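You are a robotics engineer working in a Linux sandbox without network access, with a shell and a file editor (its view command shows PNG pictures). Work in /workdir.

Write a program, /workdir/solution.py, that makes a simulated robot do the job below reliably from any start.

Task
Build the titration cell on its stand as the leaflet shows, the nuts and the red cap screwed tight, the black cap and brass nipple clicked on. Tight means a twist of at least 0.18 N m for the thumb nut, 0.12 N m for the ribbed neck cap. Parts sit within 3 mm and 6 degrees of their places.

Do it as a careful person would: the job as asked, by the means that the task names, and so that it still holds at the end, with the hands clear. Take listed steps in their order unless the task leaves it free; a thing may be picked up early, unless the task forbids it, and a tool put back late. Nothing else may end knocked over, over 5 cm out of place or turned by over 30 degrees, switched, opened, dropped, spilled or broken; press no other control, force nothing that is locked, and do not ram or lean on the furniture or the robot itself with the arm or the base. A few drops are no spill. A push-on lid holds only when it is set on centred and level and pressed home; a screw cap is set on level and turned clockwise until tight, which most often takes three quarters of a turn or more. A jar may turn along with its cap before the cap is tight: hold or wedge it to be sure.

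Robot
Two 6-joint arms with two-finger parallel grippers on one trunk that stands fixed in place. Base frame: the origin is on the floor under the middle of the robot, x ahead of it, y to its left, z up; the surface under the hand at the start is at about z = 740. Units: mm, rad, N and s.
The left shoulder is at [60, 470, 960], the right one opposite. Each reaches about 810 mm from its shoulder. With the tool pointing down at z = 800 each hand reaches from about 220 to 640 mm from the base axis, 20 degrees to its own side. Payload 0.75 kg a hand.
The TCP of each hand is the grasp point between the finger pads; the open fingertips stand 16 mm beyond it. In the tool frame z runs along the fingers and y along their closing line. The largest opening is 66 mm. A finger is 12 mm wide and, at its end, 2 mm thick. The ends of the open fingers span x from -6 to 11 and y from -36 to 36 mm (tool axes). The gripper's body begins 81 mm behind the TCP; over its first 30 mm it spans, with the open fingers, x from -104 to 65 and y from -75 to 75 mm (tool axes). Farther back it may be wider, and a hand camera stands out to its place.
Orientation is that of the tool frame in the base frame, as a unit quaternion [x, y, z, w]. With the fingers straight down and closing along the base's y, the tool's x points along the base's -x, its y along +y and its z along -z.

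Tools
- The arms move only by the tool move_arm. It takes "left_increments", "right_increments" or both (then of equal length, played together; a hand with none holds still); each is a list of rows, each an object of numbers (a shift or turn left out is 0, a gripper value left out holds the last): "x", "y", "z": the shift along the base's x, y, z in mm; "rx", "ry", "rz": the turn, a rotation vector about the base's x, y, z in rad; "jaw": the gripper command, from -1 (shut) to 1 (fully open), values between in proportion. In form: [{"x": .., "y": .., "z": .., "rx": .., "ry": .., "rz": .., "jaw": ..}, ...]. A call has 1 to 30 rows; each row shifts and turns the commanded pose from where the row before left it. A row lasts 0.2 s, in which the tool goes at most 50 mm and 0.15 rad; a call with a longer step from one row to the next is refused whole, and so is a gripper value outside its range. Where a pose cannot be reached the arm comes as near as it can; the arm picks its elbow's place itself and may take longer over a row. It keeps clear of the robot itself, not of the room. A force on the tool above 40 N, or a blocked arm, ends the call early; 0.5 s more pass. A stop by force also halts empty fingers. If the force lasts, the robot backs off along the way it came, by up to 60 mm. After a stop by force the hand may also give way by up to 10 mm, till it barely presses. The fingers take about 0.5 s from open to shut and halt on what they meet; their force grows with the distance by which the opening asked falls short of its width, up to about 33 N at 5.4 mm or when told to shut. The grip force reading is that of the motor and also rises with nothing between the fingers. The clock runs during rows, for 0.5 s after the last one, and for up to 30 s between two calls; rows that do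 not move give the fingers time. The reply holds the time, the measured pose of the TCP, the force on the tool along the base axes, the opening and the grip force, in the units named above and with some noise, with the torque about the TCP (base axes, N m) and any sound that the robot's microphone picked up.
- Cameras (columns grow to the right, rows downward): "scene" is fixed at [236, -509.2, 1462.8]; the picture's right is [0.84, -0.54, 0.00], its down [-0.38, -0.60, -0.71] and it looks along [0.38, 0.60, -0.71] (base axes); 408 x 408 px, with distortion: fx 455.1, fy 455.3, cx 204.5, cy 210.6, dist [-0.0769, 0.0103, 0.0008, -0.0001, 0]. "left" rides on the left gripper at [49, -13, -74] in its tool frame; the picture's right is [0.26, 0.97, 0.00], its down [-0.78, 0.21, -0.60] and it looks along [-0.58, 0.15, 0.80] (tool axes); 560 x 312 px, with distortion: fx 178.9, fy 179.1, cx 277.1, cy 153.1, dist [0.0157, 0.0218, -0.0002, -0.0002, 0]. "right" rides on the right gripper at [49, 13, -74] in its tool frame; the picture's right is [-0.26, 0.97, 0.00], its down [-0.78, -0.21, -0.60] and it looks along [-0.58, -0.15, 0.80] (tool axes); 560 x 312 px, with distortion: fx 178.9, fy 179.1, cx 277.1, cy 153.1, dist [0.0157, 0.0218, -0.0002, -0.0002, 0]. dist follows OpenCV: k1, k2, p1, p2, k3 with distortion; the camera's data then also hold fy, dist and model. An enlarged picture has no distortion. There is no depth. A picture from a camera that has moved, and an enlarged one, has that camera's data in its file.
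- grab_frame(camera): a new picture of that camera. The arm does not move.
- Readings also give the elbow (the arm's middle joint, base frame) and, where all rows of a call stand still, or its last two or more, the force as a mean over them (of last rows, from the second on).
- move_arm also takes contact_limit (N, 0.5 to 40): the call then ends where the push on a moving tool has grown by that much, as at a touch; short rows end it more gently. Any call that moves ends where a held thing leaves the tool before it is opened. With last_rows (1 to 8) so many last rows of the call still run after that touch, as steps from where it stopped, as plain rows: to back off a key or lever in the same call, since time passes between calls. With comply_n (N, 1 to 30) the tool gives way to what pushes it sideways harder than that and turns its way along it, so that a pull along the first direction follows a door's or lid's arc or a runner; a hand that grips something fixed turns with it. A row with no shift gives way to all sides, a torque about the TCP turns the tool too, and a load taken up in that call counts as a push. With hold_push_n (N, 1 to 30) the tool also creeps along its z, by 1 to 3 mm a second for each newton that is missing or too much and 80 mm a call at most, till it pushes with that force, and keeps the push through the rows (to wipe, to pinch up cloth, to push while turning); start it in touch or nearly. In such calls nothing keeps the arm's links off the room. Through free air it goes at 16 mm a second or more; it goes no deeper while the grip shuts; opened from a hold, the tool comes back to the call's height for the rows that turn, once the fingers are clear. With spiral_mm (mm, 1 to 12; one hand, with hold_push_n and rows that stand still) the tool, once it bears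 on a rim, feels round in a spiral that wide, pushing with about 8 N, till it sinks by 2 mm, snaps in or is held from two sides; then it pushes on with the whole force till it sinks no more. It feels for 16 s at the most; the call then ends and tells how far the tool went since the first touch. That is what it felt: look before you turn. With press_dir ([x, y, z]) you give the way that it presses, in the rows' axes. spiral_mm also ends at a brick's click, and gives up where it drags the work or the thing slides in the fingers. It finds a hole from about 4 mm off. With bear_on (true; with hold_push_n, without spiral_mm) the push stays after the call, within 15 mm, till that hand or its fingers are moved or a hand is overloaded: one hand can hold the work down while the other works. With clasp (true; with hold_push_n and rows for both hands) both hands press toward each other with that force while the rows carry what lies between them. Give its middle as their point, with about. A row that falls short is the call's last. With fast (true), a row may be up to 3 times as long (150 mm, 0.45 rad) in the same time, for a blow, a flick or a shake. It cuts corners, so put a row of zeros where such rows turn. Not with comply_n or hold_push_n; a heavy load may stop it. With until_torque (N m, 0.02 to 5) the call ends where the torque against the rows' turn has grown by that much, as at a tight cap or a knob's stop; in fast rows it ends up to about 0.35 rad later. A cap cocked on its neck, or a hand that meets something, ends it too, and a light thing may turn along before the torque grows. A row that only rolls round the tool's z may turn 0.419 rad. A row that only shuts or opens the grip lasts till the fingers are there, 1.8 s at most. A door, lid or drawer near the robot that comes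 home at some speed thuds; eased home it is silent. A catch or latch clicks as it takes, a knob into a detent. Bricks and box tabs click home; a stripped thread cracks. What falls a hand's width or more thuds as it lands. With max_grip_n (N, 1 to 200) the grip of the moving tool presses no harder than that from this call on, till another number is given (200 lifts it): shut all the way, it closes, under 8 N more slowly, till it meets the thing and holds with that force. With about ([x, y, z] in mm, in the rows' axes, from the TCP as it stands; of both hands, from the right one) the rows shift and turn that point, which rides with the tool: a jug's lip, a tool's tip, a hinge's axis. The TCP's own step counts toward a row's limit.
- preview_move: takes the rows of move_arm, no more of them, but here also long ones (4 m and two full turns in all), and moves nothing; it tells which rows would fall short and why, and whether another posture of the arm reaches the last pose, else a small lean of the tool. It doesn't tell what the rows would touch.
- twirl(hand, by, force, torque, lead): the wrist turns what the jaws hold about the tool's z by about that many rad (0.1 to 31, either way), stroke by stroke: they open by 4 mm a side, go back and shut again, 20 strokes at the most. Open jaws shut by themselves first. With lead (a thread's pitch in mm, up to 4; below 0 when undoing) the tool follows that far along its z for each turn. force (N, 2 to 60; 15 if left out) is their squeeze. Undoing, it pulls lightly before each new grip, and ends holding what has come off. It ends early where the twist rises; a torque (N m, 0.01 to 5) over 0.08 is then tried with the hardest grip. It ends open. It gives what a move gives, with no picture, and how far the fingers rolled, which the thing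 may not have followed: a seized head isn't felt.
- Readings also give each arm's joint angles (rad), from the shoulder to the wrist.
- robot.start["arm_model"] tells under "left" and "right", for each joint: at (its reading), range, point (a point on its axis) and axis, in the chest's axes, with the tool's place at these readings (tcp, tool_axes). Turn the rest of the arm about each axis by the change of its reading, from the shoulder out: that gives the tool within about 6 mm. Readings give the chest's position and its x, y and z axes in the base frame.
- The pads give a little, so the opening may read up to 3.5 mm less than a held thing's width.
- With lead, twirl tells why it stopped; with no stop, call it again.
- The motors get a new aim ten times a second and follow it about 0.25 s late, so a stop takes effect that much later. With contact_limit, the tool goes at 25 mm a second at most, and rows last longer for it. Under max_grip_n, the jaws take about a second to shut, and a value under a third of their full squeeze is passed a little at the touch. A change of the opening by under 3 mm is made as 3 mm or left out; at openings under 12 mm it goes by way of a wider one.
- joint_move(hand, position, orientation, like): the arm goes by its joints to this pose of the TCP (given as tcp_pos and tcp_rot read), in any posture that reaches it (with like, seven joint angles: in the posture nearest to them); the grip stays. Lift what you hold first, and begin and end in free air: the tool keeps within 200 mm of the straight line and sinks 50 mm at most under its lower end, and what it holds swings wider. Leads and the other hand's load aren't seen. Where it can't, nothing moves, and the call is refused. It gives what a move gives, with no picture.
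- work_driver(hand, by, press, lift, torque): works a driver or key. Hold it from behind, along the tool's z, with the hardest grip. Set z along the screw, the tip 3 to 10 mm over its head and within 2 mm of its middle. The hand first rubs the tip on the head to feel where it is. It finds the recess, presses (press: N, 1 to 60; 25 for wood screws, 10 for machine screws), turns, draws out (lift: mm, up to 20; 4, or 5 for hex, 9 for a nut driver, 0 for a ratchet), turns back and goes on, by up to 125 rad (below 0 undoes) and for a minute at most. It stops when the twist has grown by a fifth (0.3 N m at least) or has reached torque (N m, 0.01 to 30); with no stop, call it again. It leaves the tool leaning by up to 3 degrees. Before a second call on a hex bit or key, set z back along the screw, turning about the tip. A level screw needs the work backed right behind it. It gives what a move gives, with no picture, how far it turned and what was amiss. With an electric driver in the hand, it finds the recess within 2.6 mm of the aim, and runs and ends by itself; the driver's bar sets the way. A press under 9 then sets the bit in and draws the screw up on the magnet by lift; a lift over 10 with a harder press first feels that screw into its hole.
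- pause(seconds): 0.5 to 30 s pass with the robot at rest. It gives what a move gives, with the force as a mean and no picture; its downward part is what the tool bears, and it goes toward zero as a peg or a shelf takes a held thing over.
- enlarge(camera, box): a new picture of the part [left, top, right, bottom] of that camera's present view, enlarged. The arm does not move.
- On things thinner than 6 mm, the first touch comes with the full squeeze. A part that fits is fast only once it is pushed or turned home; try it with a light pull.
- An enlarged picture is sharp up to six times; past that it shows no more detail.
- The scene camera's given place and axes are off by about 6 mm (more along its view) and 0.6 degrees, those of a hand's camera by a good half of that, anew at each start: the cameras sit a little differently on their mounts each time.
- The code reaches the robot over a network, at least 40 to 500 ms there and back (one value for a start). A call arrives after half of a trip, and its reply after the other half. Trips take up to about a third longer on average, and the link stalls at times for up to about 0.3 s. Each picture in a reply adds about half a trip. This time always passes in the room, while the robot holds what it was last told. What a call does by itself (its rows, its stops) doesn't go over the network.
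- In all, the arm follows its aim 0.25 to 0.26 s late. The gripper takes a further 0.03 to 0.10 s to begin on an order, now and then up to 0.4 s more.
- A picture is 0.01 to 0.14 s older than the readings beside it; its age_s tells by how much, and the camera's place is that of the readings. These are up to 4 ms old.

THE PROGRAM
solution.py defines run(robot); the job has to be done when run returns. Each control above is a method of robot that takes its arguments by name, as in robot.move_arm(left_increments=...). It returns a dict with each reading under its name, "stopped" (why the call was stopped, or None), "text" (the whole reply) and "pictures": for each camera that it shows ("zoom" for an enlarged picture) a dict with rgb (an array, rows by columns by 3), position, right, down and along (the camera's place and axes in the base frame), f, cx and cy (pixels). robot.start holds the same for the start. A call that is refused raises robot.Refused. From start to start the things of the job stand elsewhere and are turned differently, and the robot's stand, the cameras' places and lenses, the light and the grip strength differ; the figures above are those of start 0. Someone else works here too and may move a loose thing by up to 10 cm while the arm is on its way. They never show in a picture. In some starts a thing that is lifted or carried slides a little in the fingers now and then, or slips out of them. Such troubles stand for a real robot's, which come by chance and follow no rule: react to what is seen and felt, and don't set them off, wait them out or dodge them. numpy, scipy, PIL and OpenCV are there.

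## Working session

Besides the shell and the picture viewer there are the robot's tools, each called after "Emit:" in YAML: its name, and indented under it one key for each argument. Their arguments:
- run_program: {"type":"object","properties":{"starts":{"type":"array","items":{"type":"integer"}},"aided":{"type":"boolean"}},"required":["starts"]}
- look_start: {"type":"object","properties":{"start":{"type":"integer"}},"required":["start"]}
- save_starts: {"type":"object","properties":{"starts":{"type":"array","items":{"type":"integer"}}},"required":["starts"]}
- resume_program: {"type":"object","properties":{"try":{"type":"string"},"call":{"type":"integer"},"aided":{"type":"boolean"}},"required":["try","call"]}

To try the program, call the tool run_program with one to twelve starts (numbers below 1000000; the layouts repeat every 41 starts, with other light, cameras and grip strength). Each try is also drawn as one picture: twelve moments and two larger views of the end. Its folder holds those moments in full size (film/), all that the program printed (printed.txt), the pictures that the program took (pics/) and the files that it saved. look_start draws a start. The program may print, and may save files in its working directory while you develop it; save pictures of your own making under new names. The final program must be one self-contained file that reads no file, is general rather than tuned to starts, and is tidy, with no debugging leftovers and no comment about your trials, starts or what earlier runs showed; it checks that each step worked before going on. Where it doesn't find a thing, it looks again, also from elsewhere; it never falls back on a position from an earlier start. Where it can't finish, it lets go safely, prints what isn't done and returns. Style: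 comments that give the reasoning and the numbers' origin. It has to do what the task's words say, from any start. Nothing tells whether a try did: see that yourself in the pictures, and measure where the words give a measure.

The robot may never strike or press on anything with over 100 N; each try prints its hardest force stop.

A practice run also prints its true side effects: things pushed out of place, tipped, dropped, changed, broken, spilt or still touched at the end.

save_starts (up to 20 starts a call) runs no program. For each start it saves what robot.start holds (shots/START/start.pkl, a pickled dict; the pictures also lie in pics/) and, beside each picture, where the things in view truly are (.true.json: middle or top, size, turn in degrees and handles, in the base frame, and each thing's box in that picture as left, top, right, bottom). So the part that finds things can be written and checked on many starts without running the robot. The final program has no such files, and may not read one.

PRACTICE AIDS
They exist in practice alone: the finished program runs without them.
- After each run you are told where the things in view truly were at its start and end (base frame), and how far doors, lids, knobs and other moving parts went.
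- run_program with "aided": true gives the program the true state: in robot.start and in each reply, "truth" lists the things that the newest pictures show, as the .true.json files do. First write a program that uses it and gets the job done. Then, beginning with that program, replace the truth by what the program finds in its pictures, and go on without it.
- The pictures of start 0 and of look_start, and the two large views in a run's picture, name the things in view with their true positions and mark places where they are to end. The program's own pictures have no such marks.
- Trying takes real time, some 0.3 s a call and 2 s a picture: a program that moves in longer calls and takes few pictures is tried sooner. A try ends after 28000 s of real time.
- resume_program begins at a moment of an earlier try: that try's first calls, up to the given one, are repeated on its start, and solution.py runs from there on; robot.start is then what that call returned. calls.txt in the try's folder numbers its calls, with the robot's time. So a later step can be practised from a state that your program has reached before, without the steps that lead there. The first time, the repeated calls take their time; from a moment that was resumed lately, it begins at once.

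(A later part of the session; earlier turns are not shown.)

Emit:
run_program:
  starts: [209,210,211,212,213,214,215,216,217,218,219,220]

```text
start 209: the program ran to its end; ended at 465 s after 261 calls; force stops 0; side effects: none; picture: runs/079_start209/film.png
truly, at the start (base frame, mm): cell stand middle [462.0, 99.0, 813.0], turned -81.0 degrees; cell cup middle [654.0, 102.0, 777.0], turned -84.0 degrees; cell gasket middle [465.0, 248.0, 745.0], turned -93.0 degrees; cell head middle [472.0, 398.0, 754.0], turned -74.0 degrees; spacer middle [366.0, -95.0, 784.0], turned -54.0 degrees; spacer middle [398.0, -140.0, 784.0], turned -54.0 degrees; small stir bar middle [430.0, -185.0, 756.0], turned -54.0 degrees; joint sleeve middle [321.0, -127.0, 754.0], turned -54.0 degrees; joint sleeve middle [353.0, -172.0, 754.0], turned -54.0 degrees; joint sleeve middle [385.0, -217.0, 754.0], turned -54.0 degrees; septum plug middle [418.0, -261.0, 751.0], turned -54.0 degrees; generator electrode middle [602.0, -193.0, 806.0], turned -92.0 degrees; indicator electrode middle [598.0, -293.0, 810.0], turned -92.0 degrees; gas inlet middle [603.0, -143.0, 807.0], turned -92.0 degrees; bead tube middle [600.0, -243.0, 848.0], turned -92.0 degrees; vent stopper middle [462.0, -229.0, 754.0], turned -54.0 degrees
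truly, at the end (base frame, mm): cell stand middle [395.0, 100.0, 813.0], turned -88.0 degrees; cell cup middle [395.0, 99.0, 817.0], turned -168.0 degrees; cell gasket middle [465.0, 248.0, 745.0], turned -93.0 degrees; cell head middle [472.0, 398.0, 754.0], turned -74.0 degrees; spacer middle [393.0, 154.0, 820.0], turned -34.0 degrees; spacer middle [397.0, 45.0, 820.0], turned -2.0 degrees; small stir bar middle [396.0, 99.0, 788.0], turned 2.0 degrees; joint sleeve middle [320.0, -129.0, 754.0], turned -55.0 degrees; joint sleeve middle [352.0, -174.0, 754.0], turned -54.0 degrees; joint sleeve middle [384.0, -219.0, 754.0], turned -55.0 degrees; septum plug middle [415.0, -265.0, 751.0], turned -57.0 degrees; generator electrode middle [602.0, -193.0, 806.0], turned -92.0 degrees; indicator electrode middle [598.0, -293.0, 810.0], turned -92.0 degrees; gas inlet middle [603.0, -143.0, 807.0], turned -92.0 degrees; bead tube middle [600.0, -243.0, 848.0], turned -92.0 degrees; vent stopper middle [460.0, -233.0, 754.0], turned -54.0 degrees
stopped after stir bar

start 210: the program ran to its end; ended at 465 s after 258 calls; force stops 0; side effects: none; picture: runs/079_start210/film.png
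truly, at the start (base frame, mm): cell stand middle [463.0, 68.0, 813.0], turned -90.0 degrees; cell cup middle [646.0, 153.0, 777.0], turned -100.0 degrees; cell gasket middle [435.0, 214.0, 745.0], turned -118.0 degrees; cell head middle [474.0, 420.0, 754.0], turned -111.0 degrees; spacer middle [509.0, -66.0, 784.0], turned -87.0 degrees; spacer middle [513.0, -121.0, 784.0], turned -87.0 degrees; joint sleeve middle [455.0, -69.0, 754.0], turned -87.0 degrees; joint sleeve middle [458.0, -124.0, 754.0], turned -87.0 degrees; joint sleeve middle [461.0, -179.0, 754.0], turned -87.0 degrees; septum plug middle [464.0, -234.0, 751.0], turned -87.0 degrees; generator electrode middle [635.0, -172.0, 806.0], turned -91.0 degrees; indicator electrode middle [632.0, -272.0, 810.0], turned -91.0 degrees; gas inlet middle [636.0, -122.0, 807.0], turned -91.0 degrees; bead tube middle [633.0, -222.0, 848.0], turned -91.0 degrees; vent stopper middle [519.0, -231.0, 754.0], turned -87.0 degrees; thumb nut middle [557.0, 205.0, 748.0], turned -125.0 degrees
truly, at the end (base frame, mm): cell stand middle [383.0, 83.0, 813.0], turned -89.0 degrees; cell cup middle [383.0, 83.0, 817.0], turned -99.0 degrees; cell gasket middle [435.0, 214.0, 745.0], turned -118.0 degrees; cell head middle [474.0, 420.0, 754.0], turned -111.0 degrees; spacer middle [382.0, 139.0, 820.0], turned -26.0 degrees; spacer middle [384.0, 28.0, 820.0], turned -74.0 degrees; small stir bar middle [383.0, 92.0, 788.0], turned 177.0 degrees; joint sleeve middle [454.0, -70.0, 754.0], turned -87.0 degrees; joint sleeve middle [458.0, -124.0, 754.0], turned -87.0 degrees; joint sleeve middle [461.0, -179.0, 754.0], turned -87.0 degrees; septum plug middle [464.0, -234.0, 751.0], turned -86.0 degrees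; generator electrode middle [635.0, -172.0, 806.0], turned -91.0 degrees; indicator electrode middle [632.0, -272.0, 810.0], turned -91.0 degrees; gas inlet middle [636.0, -122.0, 807.0], turned -91.0 degrees; bead tube middle [633.0, -222.0, 848.0], turned -91.0 degrees; vent stopper middle [519.0, -231.0, 754.0], turned -87.0 degrees
stopped after stir bar

start 211: the program ran to its end; ended at 496 s after 265 calls; force stops 0; side effects: none; picture: runs/079_start211/film.png
truly, at the start (base frame, mm): cell stand middle [475.0, 91.0, 813.0], turned -88.0 degrees; cell cup middle [630.0, 108.0, 777.0], turned -63.0 degrees; cell gasket middle [338.0, 206.0, 745.0], turned -52.0 degrees; cell head middle [387.0, 375.0, 754.0], turned -81.0 degrees; spacer middle [399.0, -101.0, 784.0], turned -60.0 degrees; spacer middle [426.0, -149.0, 784.0], turned -60.0 degrees; small stir bar middle [454.0, -197.0, 756.0], turned -60.0 degrees; joint sleeve middle [351.0, -129.0, 754.0], turned -60.0 degrees; joint sleeve middle [379.0, -176.0, 754.0], turned -60.0 degrees; joint sleeve middle [406.0, -224.0, 754.0], turned -60.0 degrees; septum plug middle [433.0, -272.0, 751.0], turned -60.0 degrees; generator electrode middle [579.0, -182.0, 806.0], turned -94.0 degrees; indicator electrode middle [571.0, -282.0, 810.0], turned -94.0 degrees; gas inlet middle [582.0, -132.0, 807.0], turned -94.0 degrees; bead tube middle [575.0, -232.0, 848.0], turned -94.0 degrees; vent stopper middle [481.0, -245.0, 754.0], turned -60.0 degrees
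truly, at the end (base frame, mm): cell stand middle [379.0, 28.0, 813.0], turned -81.0 degrees; cell cup middle [380.0, 27.0, 817.0], turned -58.0 degrees; cell gasket middle [338.0, 206.0, 745.0], turned -52.0 degrees; cell head middle [387.0, 375.0, 754.0], turned -81.0 degrees; spacer middle [371.0, 82.0, 820.0], turned -8.0 degrees; spacer middle [389.0, -26.0, 820.0], turned -49.0 degrees; small stir bar middle [380.0, 26.0, 788.0], turned -171.0 degrees; joint sleeve middle [351.0, -129.0, 754.0], turned -60.0 degrees; joint sleeve middle [379.0, -177.0, 754.0], turned -60.0 degrees; joint sleeve middle [406.0, -224.0, 754.0], turned -60.0 degrees; septum plug middle [434.0, -272.0, 751.0], turned -60.0 degrees; generator electrode middle [579.0, -182.0, 806.0], turned -94.0 degrees; indicator electrode middle [571.0, -282.0, 810.0], turned -94.0 degrees; gas inlet middle [582.0, -132.0, 807.0], turned -94.0 degrees; bead tube middle [575.0, -232.0, 848.0], turned -94.0 degrees; vent stopper middle [481.0, -244.0, 754.0], turned -60.0 degrees
stopped after stir bar

start 212: the program ran to its end; ended at 420 s after 254 calls; force stops 0; side effects: none; picture: runs/079_start212/film.png
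truly, at the start (base frame, mm): cell stand middle [476.0, 52.0, 813.0], turned -86.0 degrees; cell cup middle [651.0, 153.0, 777.0], turned -70.0 degrees; cell gasket middle [409.0, 198.0, 745.0], turned -123.0 degrees; cell head middle [427.0, 414.0, 754.0], turned -68.0 degrees; spacer middle [539.0, -112.0, 784.0], turned -93.0 degrees; spacer middle [536.0, -167.0, 784.0], turned -93.0 degrees; small stir bar middle [533.0, -222.0, 756.0], turned -93.0 degrees; joint sleeve middle [484.0, -109.0, 754.0], turned -93.0 degrees; joint sleeve middle [481.0, -164.0, 754.0], turned -93.0 degrees; joint sleeve middle [478.0, -219.0, 754.0], turned -93.0 degrees; septum plug middle [475.0, -274.0, 751.0], turned -93.0 degrees; generator electrode middle [658.0, -130.0, 806.0], turned -93.0 degrees; indicator electrode middle [652.0, -229.0, 810.0], turned -93.0 degrees; gas inlet middle [661.0, -80.0, 807.0], turned -93.0 degrees; bead tube middle [655.0, -179.0, 848.0], turned -93.0 degrees; vent stopper middle [530.0, -277.0, 754.0], turned -93.0 degrees
truly, at the end (base frame, mm): cell stand middle [375.0, 1.0, 813.0], turned -90.0 degrees; cell cup middle [375.0, 2.0, 817.0], turned -83.0 degrees; cell gasket middle [409.0, 198.0, 745.0], turned -123.0 degrees; cell head middle [427.0, 414.0, 754.0], turned -68.0 degrees; spacer middle [374.0, 57.0, 820.0], turned -59.0 degrees; spacer middle [375.0, -53.0, 820.0], turned -83.0 degrees; small stir bar middle [375.0, 2.0, 788.0], turned 1.0 degrees; joint sleeve middle [484.0, -109.0, 754.0], turned -93.0 degrees; joint sleeve middle [481.0, -164.0, 754.0], turned -93.0 degrees; joint sleeve middle [478.0, -219.0, 754.0], turned -93.0 degrees; septum plug middle [475.0, -274.0, 751.0], turned -93.0 degrees;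 generator electrode middle [658.0, -130.0, 806.0], turned -93.0 degrees; indicator electrode middle [652.0, -229.0, 810.0], turned -93.0 degrees; gas inlet middle [661.0, -80.0, 807.0], turned -93.0 degrees; bead tube middle [655.0, -179.0, 848.0], turned -93.0 degrees; vent stopper middle [530.0, -277.0, 754.0], turned -93.0 degrees
stopped after stir bar

start 213: the program ran to its end; ended at 369 s after 233 calls; force stops 0; side effects: none; picture: runs/079_start213/film.png
truly, at the start (base frame, mm): cell stand middle [496.0, 84.0, 813.0], turned -95.0 degrees; cell cup middle [644.0, 259.0, 777.0], turned -75.0 degrees; cell gasket middle [356.0, 146.0, 745.0], turned -77.0 degrees; cell head middle [356.0, 344.0, 754.0], turned -91.0 degrees; spacer middle [460.0, -97.0, 784.0], turned -68.0 degrees; spacer middle [481.0, -148.0, 784.0], turned -68.0 degrees; small stir bar middle [501.0, -199.0, 756.0], turned -68.0 degrees; joint sleeve middle [409.0, -117.0, 754.0], turned -68.0 degrees; joint sleeve middle [430.0, -168.0, 754.0], turned -68.0 degrees; joint sleeve middle [450.0, -219.0, 754.0], turned -68.0 degrees; septum plug middle [470.0, -270.0, 751.0], turned -68.0 degrees; generator electrode middle [647.0, -127.0, 806.0], turned -92.0 degrees; indicator electrode middle [644.0, -227.0, 810.0], turned -92.0 degrees; gas inlet middle [649.0, -77.0, 807.0], turned -92.0 degrees; bead tube middle [646.0, -177.0, 848.0], turned -92.0 degrees; vent stopper middle [521.0, -250.0, 754.0], turned -68.0 degrees
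truly, at the end (base frame, mm): cell stand middle [496.0, 84.0, 813.0], turned -95.0 degrees; cell cup middle [644.0, 259.0, 777.0], turned -75.0 degrees; cell gasket middle [356.0, 146.0, 745.0], turned -77.0 degrees; cell head middle [356.0, 344.0, 754.0], turned -91.0 degrees; spacer middle [460.0, -97.0, 784.0], turned -68.0 degrees; spacer middle [481.0, -148.0, 784.0], turned -68.0 degrees; small stir bar middle [501.0, -199.0, 756.0], turned -68.0 degrees; joint sleeve middle [409.0, -117.0, 754.0], turned -68.0 degrees; joint sleeve middle [430.0, -168.0, 754.0], turned -68.0 degrees; joint sleeve middle [450.0, -219.0, 754.0], turned -68.0 degrees; septum plug middle [470.0, -270.0, 751.0], turned -68.0 degrees; generator electrode middle [647.0, -127.0, 806.0], turned -92.0 degrees; indicator electrode middle [644.0, -227.0, 810.0], turned -92.0 degrees; gas inlet middle [649.0, -77.0, 807.0], turned -92.0 degrees; bead tube middle [646.0, -177.0, 848.0], turned -92.0 degrees; vent stopper middle [521.0, -250.0, 754.0], turned -68.0 degrees
FAILED after ['survey'] Trouble('the gasket does not come right: the fingers missed it')

start 214: the program ran to its end; ended at 478 s after 261 calls; force stops 0; side effects: none; picture: runs/079_start214/film.png
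truly, at the start (base frame, mm): cell stand middle [457.0, 66.0, 813.0], turned -102.0 degrees; cell cup middle [616.0, 172.0, 777.0], turned -65.0 degrees; cell gasket middle [344.0, 223.0, 745.0], turned -81.0 degrees; cell head middle [471.0, 370.0, 754.0], turned -116.0 degrees; spacer middle [540.0, -120.0, 784.0], turned -111.0 degrees; spacer middle [520.0, -171.0, 784.0], turned -111.0 degrees; small stir bar middle [500.0, -222.0, 756.0], turned -111.0 degrees; joint sleeve middle [489.0, -100.0, 754.0], turned -111.0 degrees; joint sleeve middle [469.0, -151.0, 754.0], turned -111.0 degrees; joint sleeve middle [449.0, -202.0, 754.0], turned -111.0 degrees; septum plug middle [429.0, -254.0, 751.0], turned -111.0 degrees; generator electrode middle [632.0, -154.0, 806.0], turned -86.0 degrees; indicator electrode middle [639.0, -254.0, 810.0], turned -86.0 degrees; gas inlet middle [628.0, -104.0, 807.0], turned -86.0 degrees; bead tube middle [635.0, -204.0, 848.0], turned -86.0 degrees; vent stopper middle [480.0, -274.0, 754.0], turned -111.0 degrees
truly, at the end (base frame, mm): cell stand middle [385.0, 31.0, 813.0], turned -100.0 degrees; cell cup middle [386.0, 30.0, 817.0], turned -91.0 degrees; cell gasket middle [344.0, 223.0, 745.0], turned -81.0 degrees; cell head middle [471.0, 370.0, 754.0], turned -116.0 degrees; spacer middle [395.0, 86.0, 820.0], turned -129.0 degrees; spacer middle [376.0, -23.0, 820.0], turned -90.0 degrees; small stir bar middle [386.0, 31.0, 788.0], turned 168.0 degrees; joint sleeve middle [489.0, -100.0, 754.0], turned -111.0 degrees; joint sleeve middle [469.0, -152.0, 754.0], turned -112.0 degrees; joint sleeve middle [448.0, -203.0, 754.0], turned -112.0 degrees; septum plug middle [428.0, -254.0, 751.0], turned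 -111.0 degrees; generator electrode middle [632.0, -154.0, 806.0], turned -86.0 degrees; indicator electrode middle [639.0, -254.0, 810.0], turned -86.0 degrees; gas inlet middle [628.0, -104.0, 807.0], turned -86.0 degrees; bead tube middle [635.0, -204.0, 848.0], turned -86.0 degrees; vent stopper middle [479.0, -274.0, 754.0], turned -111.0 degrees
stopped after stir bar

start 215: the program ran to its end; ended at 561 s after 299 calls; force stops 0; side effects: none; picture: runs/079_start215/film.png
truly, at the start (base frame, mm): cell stand middle [524.0, 87.0, 813.0], turned -68.0 degrees; cell cup middle [617.0, 261.0, 777.0], turned -106.0 degrees; cell gasket middle [361.0, 127.0, 745.0], turned -122.0 degrees; cell head middle [399.0, 396.0, 754.0], turned -126.0 degrees; spacer middle [428.0, -97.0, 784.0], turned -82.0 degrees; spacer middle [436.0, -151.0, 784.0], turned -82.0 degrees; small stir bar middle [444.0, -205.0, 756.0], turned -82.0 degrees; joint sleeve middle [374.0, -104.0, 754.0], turned -82.0 degrees; joint sleeve middle [382.0, -159.0, 754.0], turned -82.0 degrees; joint sleeve middle [389.0, -213.0, 754.0], turned -82.0 degrees; septum plug middle [397.0, -268.0, 751.0], turned -82.0 degrees; generator electrode middle [591.0, -138.0, 806.0], turned -81.0 degrees; indicator electrode middle [607.0, -237.0, 810.0], turned -81.0 degrees; gas inlet middle [583.0, -89.0, 807.0], turned -81.0 degrees; bead tube middle [599.0, -187.0, 848.0], turned -81.0 degrees; vent stopper middle [451.0, -260.0, 754.0], turned -82.0 degrees
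truly, at the end (base frame, mm): cell stand middle [407.0, 111.0, 813.0], turned -73.0 degrees; cell cup middle [407.0, 111.0, 817.0], turned 161.0 degrees; cell gasket middle [295.0, -18.0, 745.0], turned -136.0 degrees; cell head middle [399.0, 396.0, 754.0], turned -126.0 degrees; spacer middle [392.0, 164.0, 820.0], turned -26.0 degrees; spacer middle [423.0, 59.0, 820.0], turned -109.0 degrees; small stir bar middle [408.0, 111.0, 788.0], turned -164.0 degrees; joint sleeve middle [373.0, -103.0, 754.0], turned -82.0 degrees; joint sleeve middle [381.0, -157.0, 754.0], turned -82.0 degrees; joint sleeve middle [389.0, -212.0, 754.0], turned -82.0 degrees; septum plug middle [397.0, -266.0, 751.0], turned -82.0 degrees; generator electrode middle [591.0, -138.0, 806.0], turned -81.0 degrees; indicator electrode middle [607.0, -237.0, 810.0], turned -81.0 degrees; gas inlet middle [583.0, -89.0, 807.0], turned -81.0 degrees; bead tube middle [599.0, -187.0, 848.0], turned -81.0 degrees; vent stopper middle [452.0, -258.0, 754.0], turned -82.0 degrees
stopped after stir bar

start 216: the program ran to its end; ended at 518 s after 289 calls; force stops 0; side effects: none; picture: runs/079_start216/film.png
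truly, at the start (base frame, mm): cell stand middle [497.0, 56.0, 813.0], turned -99.0 degrees; cell cup middle [645.0, 266.0, 777.0], turned -92.0 degrees; cell gasket middle [504.0, 211.0, 745.0], turned -91.0 degrees; cell head middle [350.0, 315.0, 754.0], turned -84.0 degrees; spacer middle [428.0, -90.0, 784.0], turned -64.0 degrees; spacer middle [452.0, -139.0, 784.0], turned -64.0 degrees; small stir bar middle [477.0, -188.0, 756.0], turned -64.0 degrees; joint sleeve middle [379.0, -114.0, 754.0], turned -64.0 degrees; joint sleeve middle [403.0, -163.0, 754.0], turned -64.0 degrees; joint sleeve middle [427.0, -213.0, 754.0], turned -64.0 degrees; septum plug middle [452.0, -262.0, 751.0], turned -64.0 degrees; generator electrode middle [659.0, -172.0, 806.0], turned -96.0 degrees; indicator electrode middle [649.0, -272.0, 810.0], turned -96.0 degrees; gas inlet middle [664.0, -122.0, 807.0], turned -96.0 degrees; bead tube middle [654.0, -222.0, 848.0], turned -96.0 degrees; vent stopper middle [501.0, -238.0, 754.0], turned -64.0 degrees
truly, at the end (base frame, mm): cell stand middle [407.0, 95.0, 813.0], turned -100.0 degrees; cell cup middle [407.0, 94.0, 817.0], turned -81.0 degrees; cell gasket middle [504.0, 211.0, 745.0], turned -91.0 degrees; cell head middle [350.0, 315.0, 754.0], turned -84.0 degrees; spacer middle [417.0, 149.0, 820.0], turned -26.0 degrees; spacer middle [397.0, 41.0, 820.0], turned -36.0 degrees; small stir bar middle [408.0, 95.0, 788.0], turned -10.0 degrees; joint sleeve middle [378.0, -114.0, 754.0], turned -64.0 degrees; joint sleeve middle [403.0, -163.0, 754.0], turned -64.0 degrees; joint sleeve middle [427.0, -213.0, 754.0], turned -64.0 degrees; septum plug middle [451.0, -262.0, 751.0], turned -64.0 degrees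; generator electrode middle [659.0, -172.0, 806.0], turned -96.0 degrees; indicator electrode middle [649.0, -272.0, 810.0], turned -96.0 degrees; gas inlet middle [664.0, -122.0, 807.0], turned -96.0 degrees; bead tube middle [654.0, -222.0, 848.0], turned -96.0 degrees; vent stopper middle [501.0, -238.0, 754.0], turned -64.0 degrees
stopped after stir bar

start 217: the program ran to its end; ended at 537 s after 286 calls; force stops 0; side effects: none; picture: runs/079_start217/film.png
truly, at the start (base frame, mm): cell stand middle [527.0, 90.0, 813.0], turned -96.0 degrees; cell cup middle [665.0, 119.0, 777.0], turned -78.0 degrees; cell gasket middle [374.0, 184.0, 745.0], turned -88.0 degrees; cell head middle [403.0, 375.0, 754.0], turned -64.0 degrees; spacer middle [479.0, -100.0, 784.0], turned -67.0 degrees; spacer middle [500.0, -150.0, 784.0], turned -67.0 degrees; small stir bar middle [522.0, -201.0, 756.0], turned -67.0 degrees; joint sleeve middle [428.0, -121.0, 754.0], turned -67.0 degrees; joint sleeve middle [450.0, -172.0, 754.0], turned -67.0 degrees; joint sleeve middle [471.0, -223.0, 754.0], turned -67.0 degrees; septum plug middle [492.0, -273.0, 751.0], turned -67.0 degrees; generator electrode middle [663.0, -113.0, 806.0], turned -90.0 degrees; indicator electrode middle [664.0, -213.0, 810.0], turned -90.0 degrees; gas inlet middle [663.0, -63.0, 807.0], turned -90.0 degrees; bead tube middle [664.0, -163.0, 848.0], turned -90.0 degrees; vent stopper middle [543.0, -252.0, 754.0], turned -67.0 degrees
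truly, at the end (base frame, mm): cell stand middle [371.0, 36.0, 813.0], turned -112.0 degrees; cell cup middle [371.0, 36.0, 817.0], turned -62.0 degrees; cell gasket middle [374.0, 184.0, 745.0], turned -88.0 degrees; cell head middle [403.0, 375.0, 754.0], turned -64.0 degrees; spacer middle [351.0, -16.0, 820.0], turned -51.0 degrees; spacer middle [392.0, 88.0, 820.0], turned -94.0 degrees; small stir bar middle [371.0, 36.0, 788.0], turned 159.0 degrees; joint sleeve middle [430.0, -122.0, 754.0], turned -68.0 degrees; joint sleeve middle [450.0, -173.0, 754.0], turned -68.0 degrees; joint sleeve middle [471.0, -224.0, 754.0], turned -68.0 degrees; septum plug middle [492.0, -275.0, 751.0], turned -68.0 degrees; generator electrode middle [663.0, -113.0, 806.0], turned -90.0 degrees; indicator electrode middle [664.0, -213.0, 810.0], turned -90.0 degrees; gas inlet middle [663.0, -63.0, 807.0], turned -90.0 degrees; bead tube middle [664.0, -163.0, 848.0], turned -90.0 degrees; vent stopper middle [543.0, -254.0, 754.0], turned -68.0 degrees
stopped after stir bar

start 218: the program ran to its end; ended at 434 s after 261 calls; force stops 0; side effects: none; picture: runs/079_start218/film.png
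truly, at the start (base frame, mm): cell stand middle [501.0, 68.0, 813.0], turned -110.0 degrees; cell cup middle [650.0, 174.0, 777.0], turned -82.0 degrees; cell gasket middle [394.0, 240.0, 745.0], turned -97.0 degrees; cell head middle [363.0, 391.0, 754.0], turned -79.0 degrees; spacer middle [443.0, -77.0, 784.0], turned -73.0 degrees; spacer middle [459.0, -129.0, 784.0], turned -73.0 degrees; small stir bar middle [475.0, -182.0, 756.0], turned -73.0 degrees; joint sleeve middle [390.0, -93.0, 754.0], turned -73.0 degrees; joint sleeve middle [407.0, -145.0, 754.0], turned -73.0 degrees; joint sleeve middle [423.0, -198.0, 754.0], turned -73.0 degrees; septum plug middle [439.0, -250.0, 751.0], turned -73.0 degrees; generator electrode middle [661.0, -170.0, 806.0], turned -94.0 degrees; indicator electrode middle [654.0, -270.0, 810.0], turned -94.0 degrees; gas inlet middle [664.0, -121.0, 807.0], turned -94.0 degrees; bead tube middle [657.0, -220.0, 848.0], turned -94.0 degrees; vent stopper middle [491.0, -234.0, 754.0], turned -73.0 degrees
truly, at the end (base frame, mm): cell stand middle [427.0, 93.0, 813.0], turned -110.0 degrees; cell cup middle [427.0, 93.0, 817.0], turned -77.0 degrees; cell gasket middle [394.0, 240.0, 745.0], turned -97.0 degrees; cell head middle [363.0, 391.0, 754.0], turned -79.0 degrees; spacer middle [447.0, 145.0, 820.0], turned -97.0 degrees; spacer middle [409.0, 42.0, 820.0], turned -18.0 degrees; small stir bar middle [429.0, 94.0, 788.0], turned -20.0 degrees; joint sleeve middle [389.0, -93.0, 754.0], turned -73.0 degrees; joint sleeve middle [405.0, -145.0, 754.0], turned -73.0 degrees; joint sleeve middle [421.0, -198.0, 754.0], turned -73.0 degrees; septum plug middle [437.0, -251.0, 751.0], turned -73.0 degrees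; generator electrode middle [661.0, -170.0, 806.0], turned -94.0 degrees; indicator electrode middle [654.0, -270.0, 810.0], turned -94.0 degrees; gas inlet middle [664.0, -121.0, 807.0], turned -94.0 degrees; bead tube middle [657.0, -220.0, 848.0], turned -94.0 degrees; vent stopper middle [489.0, -235.0, 754.0], turned -73.0 degrees
stopped after stir bar

start 219: the program ran to its end; ended at 456 s after 273 calls; force stops 0; side effects: none; picture: runs/079_start219/film.png
truly, at the start (base frame, mm): cell stand middle [472.0, 69.0, 813.0], turned -114.0 degrees; cell cup middle [653.0, 122.0, 777.0], turned -54.0 degrees; cell gasket middle [474.0, 234.0, 745.0], turned -83.0 degrees; cell head middle [422.0, 389.0, 754.0], turned -111.0 degrees; spacer middle [551.0, -109.0, 784.0], turned -90.0 degrees; spacer middle [552.0, -164.0, 784.0], turned -90.0 degrees; small stir bar middle [552.0, -219.0, 756.0], turned -90.0 degrees; joint sleeve middle [496.0, -109.0, 754.0], turned -90.0 degrees; joint sleeve middle [497.0, -164.0, 754.0], turned -90.0 degrees; joint sleeve middle [497.0, -219.0, 754.0], turned -90.0 degrees; septum plug middle [497.0, -274.0, 751.0], turned -90.0 degrees; generator electrode middle [651.0, -110.0, 806.0], turned -83.0 degrees; indicator electrode middle [664.0, -209.0, 810.0], turned -83.0 degrees; gas inlet middle [645.0, -60.0, 807.0], turned -83.0 degrees; bead tube middle [657.0, -159.0, 848.0], turned -83.0 degrees; vent stopper middle [552.0, -274.0, 754.0], turned -90.0 degrees
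truly, at the end (base frame, mm): cell stand middle [413.0, 98.0, 813.0], turned -118.0 degrees; cell cup middle [412.0, 98.0, 817.0], turned -92.0 degrees; cell gasket middle [474.0, 234.0, 745.0], turned -83.0 degrees; cell head middle [422.0, 389.0, 754.0], turned -111.0 degrees; spacer middle [439.0, 147.0, 820.0], turned -39.0 degrees; spacer middle [387.0, 49.0, 820.0], turned -51.0 degrees; small stir bar middle [412.0, 99.0, 788.0], turned 153.0 degrees; joint sleeve middle [496.0, -111.0, 754.0], turned -90.0 degrees; joint sleeve middle [496.0, -166.0, 754.0], turned -90.0 degrees; joint sleeve middle [496.0, -221.0, 754.0], turned -90.0 degrees; septum plug middle [496.0, -276.0, 751.0], turned -90.0 degrees; generator electrode middle [651.0, -110.0, 806.0], turned -83.0 degrees; indicator electrode middle [664.0, -209.0, 810.0], turned -83.0 degrees; gas inlet middle [645.0, -60.0, 807.0], turned -83.0 degrees; bead tube middle [657.0, -159.0, 848.0], turned -83.0 degrees; vent stopper middle [550.0, -276.0, 754.0], turned -89.0 degrees
stopped after stir bar

start 220: the program ran to its end; ended at 432 s after 260 calls; force stops 0; side effects: none; picture: runs/079_start220/film.png
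truly, at the start (base frame, mm): cell stand middle [441.0, 78.0, 813.0], turned -87.0 degrees; cell cup middle [632.0, 236.0, 777.0], turned -86.0 degrees; cell gasket middle [389.0, 232.0, 745.0], turned -93.0 degrees; cell head middle [396.0, 368.0, 754.0], turned -98.0 degrees; spacer middle [383.0, -81.0, 784.0], turned -70.0 degrees; spacer middle [402.0, -133.0, 784.0], turned -70.0 degrees; small stir bar middle [421.0, -185.0, 756.0], turned -70.0 degrees; joint sleeve middle [331.0, -101.0, 754.0], turned -70.0 degrees; joint sleeve middle [351.0, -152.0, 754.0], turned -70.0 degrees; joint sleeve middle [370.0, -204.0, 754.0], turned -70.0 degrees; septum plug middle [389.0, -255.0, 751.0], turned -70.0 degrees; generator electrode middle [610.0, -72.0, 806.0], turned -70.0 degrees; indicator electrode middle [645.0, -166.0, 810.0], turned -70.0 degrees; gas inlet middle [593.0, -25.0, 807.0], turned -70.0 degrees; bead tube middle [627.0, -119.0, 848.0], turned -70.0 degrees; vent stopper middle [441.0, -236.0, 754.0], turned -70.0 degrees
truly, at the end (base frame, mm): cell stand middle [399.0, 98.0, 813.0], turned -97.0 degrees; cell cup middle [400.0, 97.0, 817.0], turned -142.0 degrees; cell gasket middle [389.0, 232.0, 745.0], turned -93.0 degrees; cell head middle [396.0, 368.0, 754.0], turned -98.0 degrees; spacer middle [406.0, 152.0, 820.0], turned -56.0 degrees; spacer middle [392.0, 44.0, 820.0], turned -100.0 degrees; small stir bar middle [399.0, 95.0, 788.0], turned -7.0 degrees; joint sleeve middle [330.0, -101.0, 754.0], turned -69.0 degrees; joint sleeve middle [349.0, -153.0, 754.0], turned -69.0 degrees; joint sleeve middle [369.0, -204.0, 754.0], turned -69.0 degrees; septum plug middle [389.0, -255.0, 751.0], turned -69.0 degrees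; generator electrode middle [610.0, -72.0, 806.0], turned -70.0 degrees; indicator electrode middle [645.0, -166.0, 810.0], turned -70.0 degrees; gas inlet middle [593.0, -25.0, 807.0], turned -70.0 degrees; bead tube middle [627.0, -119.0, 848.0], turned -70.0 degrees; vent stopper middle [440.0, -236.0, 754.0], turned -69.0 degrees
stopped after stir bar
```

```bash
cd /workdir; grep -n -E "gasket|LOST|workplace" runs/079_start213/log.txt | cut -c1-170 | head -70; sed -n '/workplace/,$p' runs/079_start213/log.txt | head -30 | cut -c1-170
```

```text
142:74.87 left gasket 0.57 [151] d [ 0.  -4.9 -2.5] [ 0.9  0.1 -0. ] 0.14s
143:74    settle gasket 0.57 0.00 [355.7 142.1 743.5]
144:74   blob gasket 0.11 5 False 0.57 [355.7 142.1 746. ] 0.00
145:74.88 left gasket 0.58 [72] d [-9.   6.1  0.2] [ 0.1 -0.1  0. ] 0.14s
146:74    settle gasket 0.39 0.00 [362.  143.4 746.2]
147:74   blob gasket 0.10 6 False 0.57 [355.7 142.1 746. ] 0.00
148:77.89 left gasket 0.61 [244] d [ 3.1 -3.1 -1.8] [ 2.6 -0.4 -0.1] 0.30s
149:77    settle gasket 0.61 0.00 [358.8 138.9 744.2]
150:77.90 left gasket 0.61 [244] d [ 3.1 -4.  -1.8] [ 2.6 -0.4 -0.1] 0.20s
151:77    settle gasket 0.61 0.00 [358.8 138.9 744.2]
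152:77   blob gasket 0.13 0 False 0.61 [358.8 138.9 746. ] 0.00
153:77   near gasket 0.61 [358.8 138.9 746. ]
154:77 find gasket 0.61 [358.8 138.9 746. ]
243:81 workplace 6.12 [493.2  80.9 740. ] [420. 100. 740.] ['gasket']
244:84.124 left gasket 0.55 [179] d [ 0.6 -3.6  0.1] [ 0.1 -0.1 -0. ] 0.15s
245:86.125 left gasket 0.54 [170] d [-0.1 -0.6 -0.2] [ 0.1 -0.1  0. ] 0.17s
249:92 grasped gasket 0.00 7.20 [-0.7 -0.4 -0.9] [ 0.9 -0.8  1.8]
250:93 LOST gasket the fingers missed it
253:96 find gasket 0.00 None
254:98.127 left gasket 0.35 [227] d [-0.3 -3.3  1.8] [-0.3 -0.4 -0. ] 0.09s
255:98    settle gasket 0.35 0.00 [359.  142.3 745.7]
256:98.128 left gasket 0.60 [144] d [ 0.4 -3.4 -0.8] [ 0.4 -0.1 -0. ] 0.06s
257:98    settle gasket 0.59 0.00 [359.1 142.6 745.2]
258:98.129 left gasket 0.23 [202] d [-4.  -1.1 -0.1] [0.1 0.  0.8] 0.03s
259:98   blob gasket 0.11 0 False 0.59 [359.1 142.6 746. ] 0.00
260:98.130 left gasket 0.42 [235] d [ 0.9 -3.7 -3.1] [-0.3 -3.9  0.1] 0.06s
261:98    settle gasket 0.42 0.00 [358.4 143.2 747.2]
262:98.131 left gasket 0.42 [235] d [ 0.8 -3.5 -2.6] [ 1.9 -9.4  0.6] 0.08s
263:98    settle gasket 0.42 0.00 [358.4 143.5 747.8]
264:98.132 left gasket 0.43 [236] d [ 0.9 -3.7 -3.2] [ 1.  -5.5  0.3] 0.03s
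265:98    settle gasket 0.43 0.00 [358.4 143.3 747.2]
266:98.133 left gasket 0.42 [234] d [ 1.6 -2.8 -3.5] [-3.8 -3.1 -0.2] 0.03s
267:98    settle gasket 0.42 0.00 [358.4 143.  746.9]
268:98.134 left gasket 0.42 [234] d [ 0.8 -3.5 -2.6] [ 1.8 -7.1  0.5] 0.04s
269:98    settle gasket 0.43 0.00 [358.4 143.4 747.8]
270:98.135 left gasket 0.41 [235] d [ 1.6 -2.6 -3.2] [-2.1 -2.9 -0.1] 0.03s
271:98    settle gasket 0.41 0.00 [358.4 143.2 747.2]
272:98   blob gasket 0.11 0 True 0.59 [359.1 142.6 746. ] 0.00
273:100.136 left gasket 0.61 [246] d [-0.3 -2.4 -1.7] [ 2.6 -0.4 -0.1] 0.13s
274:100    settle gasket 0.61 0.00 [358.8 140.1 744.3]
275:100.137 left gasket 0.25 [383] d [-1.7  0.7  0.2] [ 0.4  0.2 -0. ] 0.04s
276:100.138 left gasket 0.61 [246] d [-4.1 -2.9 -1.7] [ 2.6 -0.4 -0.1] 0.05s
277:100    settle gasket 0.61 0.00 [358.8 140.1 744.3]
278:100.139 left gasket 0.22 [417] d [ 8.3  7.8 -0.6] [0.2 0.2 0.6] 0.05s
279:100   blob gasket 0.13 0 False 0.61 [358.8 140.1 746. ] 0.00
280:100   near gasket 0.61 [358.8 140.1 746. ]
281:100 find gasket 0.61 [358.8 140.1 746. ]
282:102.140 left gasket 0.48 [245] d [ 1.  -0.1 -0.3] [ 0.3 -0.  -0. ] 0.24s
283:104.141 left gasket 0.55 [183] d [-0.3 -3.4  0.1] [ 0.1 -0.1  0. ] 0.11s
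284:106.142 left gasket 0.55 [182] d [-0.  -0.2 -0.1] [ 0.1 -0.1  0. ] 0.08s
288:112 grasped gasket 0.00 7.20 [-1.   1.1 -1.5] [-0.2  0.8  1.3]
289:113 LOST gasket the fingers missed it
292:116 find gasket 0.00 None
293:118.144 left gasket 0.34 [227] d [-0.7 -2.2  1.9] [-0.3 -0.5 -0. ] 0.03s
294:118    settle gasket 0.35 0.00 [358.8 141.9 745.8]
295:118.145 left gasket 0.60 [145] d [ 1.  -3.1 -0.6] [ 0.4 -0.1 -0. ] 0.03s
296:118    settle gasket 0.60 0.00 [358.9 142.1 745.4]
297:118.146 left gasket 0.22 [202] d [-3.6 -0.2 -0.2] [0.1 0.  0.1] 0.03s
298:118   blob gasket 0.11 0 False 0.60 [358.9 142.1 746. ] 0.00
299:118.147 left gasket 0.43 [234] d [ 1.4 -3.  -1.9] [ 0.4 -4.3  0.2] 0.07s
300:118    settle gasket 0.43 0.00 [358.1 143.1 748.4]
301:118.148 left gasket 0.42 [236] d [ 1.4 -3.1 -2.3] [-0.8 -3.   0.1] 0.06s
302:118    settle gasket 0.42 0.00 [358.1 143.  748. ]
303:118.149 left gasket 0.42 [233] d [ 1.5 -3.4 -2.9] [-3.2 -2.6 -0.2] 0.04s
304:118    settle gasket 0.42 0.00 [358.1 142.7 747.4]
305:118.150 left gasket 0.42 [236] d [ 1.2 -2.8 -1.2] [ 1.6 -7.   0.5] 0.07s
306:118    settle gasket 0.43 0.00 [357.9 143.3 749.1]
307:118.151 left gasket 0.42 [233] d [ 1.5 -3.4 -3.1] [-5.4 -2.7 -0.4] 0.07s
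308:118    settle gasket 0.42 0.00 [358.1 142.6 747.2]
309:118.152 left gasket 0.43 [235] d [ 1.2 -2.8 -1.3] [  1.6 -11.1   0.7] 0.06s
81 workplace 6.12 [493.2  80.9 740. ] [420. 100. 740.] ['gasket']
84.124 left gasket 0.55 [179] d [ 0.6 -3.6  0.1] [ 0.1 -0.1 -0. ] 0.15s
86.125 left gasket 0.54 [170] d [-0.1 -0.6 -0.2] [ 0.1 -0.1  0. ] 0.17s
87    sink 12.0 [ 0.  -0.1  0.5] [ 1.2 -0.7  1.6]
88    sink 7.0 [ 0.3 -0.1  0.5] [ 0.8 -0.4  0.8]
89    sink 3.0 [ 0.3 -0.1 -0.3] [-0.4  0.   1.9]
92 grasped gasket 0.00 7.20 [-0.7 -0.4 -0.9] [ 0.9 -0.8  1.8]
93 LOST gasket the fingers missed it
96.126 left stand 0.46 [431] d [ 1.6 -3.4 -0.5] [0.  0.1 0.2] 0.21s
96 SAVED lost call 96
96 find gasket 0.00 None
98.127 left gasket 0.35 [227] d [-0.3 -3.3  1.8] [-0.3 -0.4 -0. ] 0.09s
98    settle gasket 0.35 0.00 [359.  142.3 745.7]
98.128 left gasket 0.60 [144] d [ 0.4 -3.4 -0.8] [ 0.4 -0.1 -0. ] 0.06s
98    settle gasket 0.59 0.00 [359.1 142.6 745.2]
98.129 left gasket 0.23 [202] d [-4.  -1.1 -0.1] [0.1 0.  0.8] 0.03s
98   blob gasket 0.11 0 False 0.59 [359.1 142.6 746. ] 0.00
98.130 left gasket 0.42 [235] d [ 0.9 -3.7 -3.1] [-0.3 -3.9  0.1] 0.06s
98    settle gasket 0.42 0.00 [358.4 143.2 747.2]
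98.131 left gasket 0.42 [235] d [ 0.8 -3.5 -2.6] [ 1.9 -9.4  0.6] 0.08s
98    settle gasket 0.42 0.00 [358.4 143.5 747.8]
98.132 left gasket 0.43 [236] d [ 0.9 -3.7 -3.2] [ 1.  -5.5  0.3] 0.03s
98    settle gasket 0.43 0.00 [358.4 143.3 747.2]
98.133 left gasket 0.42 [234] d [ 1.6 -2.8 -3.5] [-3.8 -3.1 -0.2] 0.03s
98    settle gasket 0.42 0.00 [358.4 143.  746.9]
98.134 left gasket 0.42 [234] d [ 0.8 -3.5 -2.6] [ 1.8 -7.1  0.5] 0.04s
98    settle gasket 0.43 0.00 [358.4 143.4 747.8]
98.135 left gasket 0.41 [235] d [ 1.6 -2.6 -3.2] [-2.1 -2.9 -0.1] 0.03s
98    settle gasket 0.41 0.00 [358.4 143.2 747.2]
98   blob gasket 0.11 0 True 0.59 [359.1 142.6 746. ] 0.00
```

```bash
cd /workdir; grep -h -A22 "plan stir bar" runs/079_start210/log.txt | tail -42 | cut -c1-150; grep -h "SEATED bar" runs/079_*/log.txt
```

```text
199 plan stir bar (-1, 'right', 46) (1, 'left', 90)
206.104 right stir bar 0.68 [64] d [-1.2  0.6  0.1] [ 0.   0.3 -0.4] 0.36s
208.105 right stir bar 0.68 [66] d [ 0.1  0.  -0.1] [ 0.1  0.6 -0. ] 0.26s
209    sink 12.0 [ 1.  -0.2  0.6] [-2.8 -2.3  1.2]
210    sink 7.0 [ 0.1 -0.7 -0.1] [-2.7 -3.3  2.7]
211    sink 3.0 [0.3 1.3 0.7] [0.4 0.4 2.5]
213 grasped stir bar 7.20 8.90 [-0.3 -0.3 -0.3] [-0.6 -0.7  1.6]
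214 lifted 7.20 [ 3.4  3.4 -3.3]
218.106 right stir bar 0.68 [49] d [ 0.7  0.2 -0.9] [-0.3 -0.2  0.7] 0.36s
219    sink 10.0 [-0.2  0.1  0. ] [0.4 1.2 0.8]
220    sink 6.5 [-0.8 -0.7 -0.2] [-0.4  0.5  1.2]
221    sink 3.5 [1.2 0.6 0.5] [-2.2 -1.4  1.8]
222    lower 5.5 5.8 [1.  0.5 0.2] [0.4 0.8 1.5]
223    lower 3.5 3.9 [0.  0.5 0.4] [-0.5 -1.8  2.9]
224    lower 1.5 2.1 [-0.3  0.3  0.6] [-4.1 -3.1  5.5]
225    lower -0.5 2.1 [-0.1  0.7  2.6] [-4.  -4.   7.2]
229.107 right stir bar 0.71 [101] d [-0.1  2.7  0.4] [ 0.  0. -3.] 0.43s
229 plan stir bar (2, 'left', 90)
233.108 left stir bar 0.69 [97] d [ 0.9 -0.2  0.3] [-0.1 -0.   0. ] 0.31s
235.109 left stir bar 0.71 [98] d [0.2 0.2 0.1] [-0.1 -0.   0.1] 0.29s
236    sink 12.0 [-0.1  1.2 -1.5] [-1.8  3.5  1.3]
237    sink 7.0 [ 1.  -0.7  1.6] [ 1.1 -2.1  2. ]
238    sink 3.0 [-0.3 -0.4  0.1] [ 0.5 -0.7  1. ]
241 grasped stir bar 7.20 8.90 [ 1.1  0.6 -1.2] [-0.5  0.7  5.9]
242 lifted 7.20 [-0.7 -0.5 -3.2]
242 plan stir bar (8, 'left', 90)
246.110 right cup 0.73 0.73 [185  69] d [-0.2  0.3  0.2] [ 0.1 -0.  -0.1] 0.96s
246.111 right stir bar 0.60 [39] d [-0.5  2.7  1.2] [-3.3 -0.1  0.1] 0.27s
247.112 left cup 0.63 0.66 [333 327] d [ 0.2 -0.1 -0.2] [ 0.1 -0.   0. ] 1.06s
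247.113 left stir bar 0.61 [44] d [ 0.2  1.8 -0.5] [ 0.2 -0.   0.6] 0.27s
248    sink 36.0 [ 0.7 -0.1  0.4] [ 0.7 -0.1  2.5]
249    sink 20.0 [ 0.3 -0.3  0.5] [ 0.4 -1.   1.4]
250    sink 10.0 [-0.6  0.1 -1. ] [ 0.1 -1.2  1.3]
251    sink 4.0 [-0.2  0.6 -0.4] [-0.8  0.4  0.6]
252    sink 0.0 [0.4 0.4 0.5] [-0.8 -0.5  1.3]
252 bar at [ 0.2  0.5 44. ] [-0.8 -0.5  1.3]
258.114 left stir bar 0.57 0.68 [ 74 635] d [0.5 8.9 0.4] [-0.1 -0.1 -4.9] 1.09s
258 SEATED bar True [-9.6  0.2  0. ] -4.85
258 SAVED stir_bar call 258
258 cpu 45.75
261 SEATED bar True [0.1 0.8 0. ] -0.27
258 SEATED bar True [-9.6  0.2  0. ] -4.85
265 SEATED bar True [0.6 0.2 0. ] -0.21
254 SEATED bar True [ 0.2 -0.6 -0. ] -1.06
261 SEATED bar True [-0.3  0.9  0. ] -1.35
299 SEATED bar True [-0.3  0.5 -0. ] 1.38
289 SEATED bar True [-1.1  1.3  0. ] 1.04
286 SEATED bar True [0.5 0.2 0. ] -0.27
261 SEATED bar True [-1.6  0.7  0. ] -0.58
273 SEATED bar True [-0.4 -0.4  0. ] 1.39
260 SEATED bar True [ 2.7  0.1 -0. ] -0.07
```

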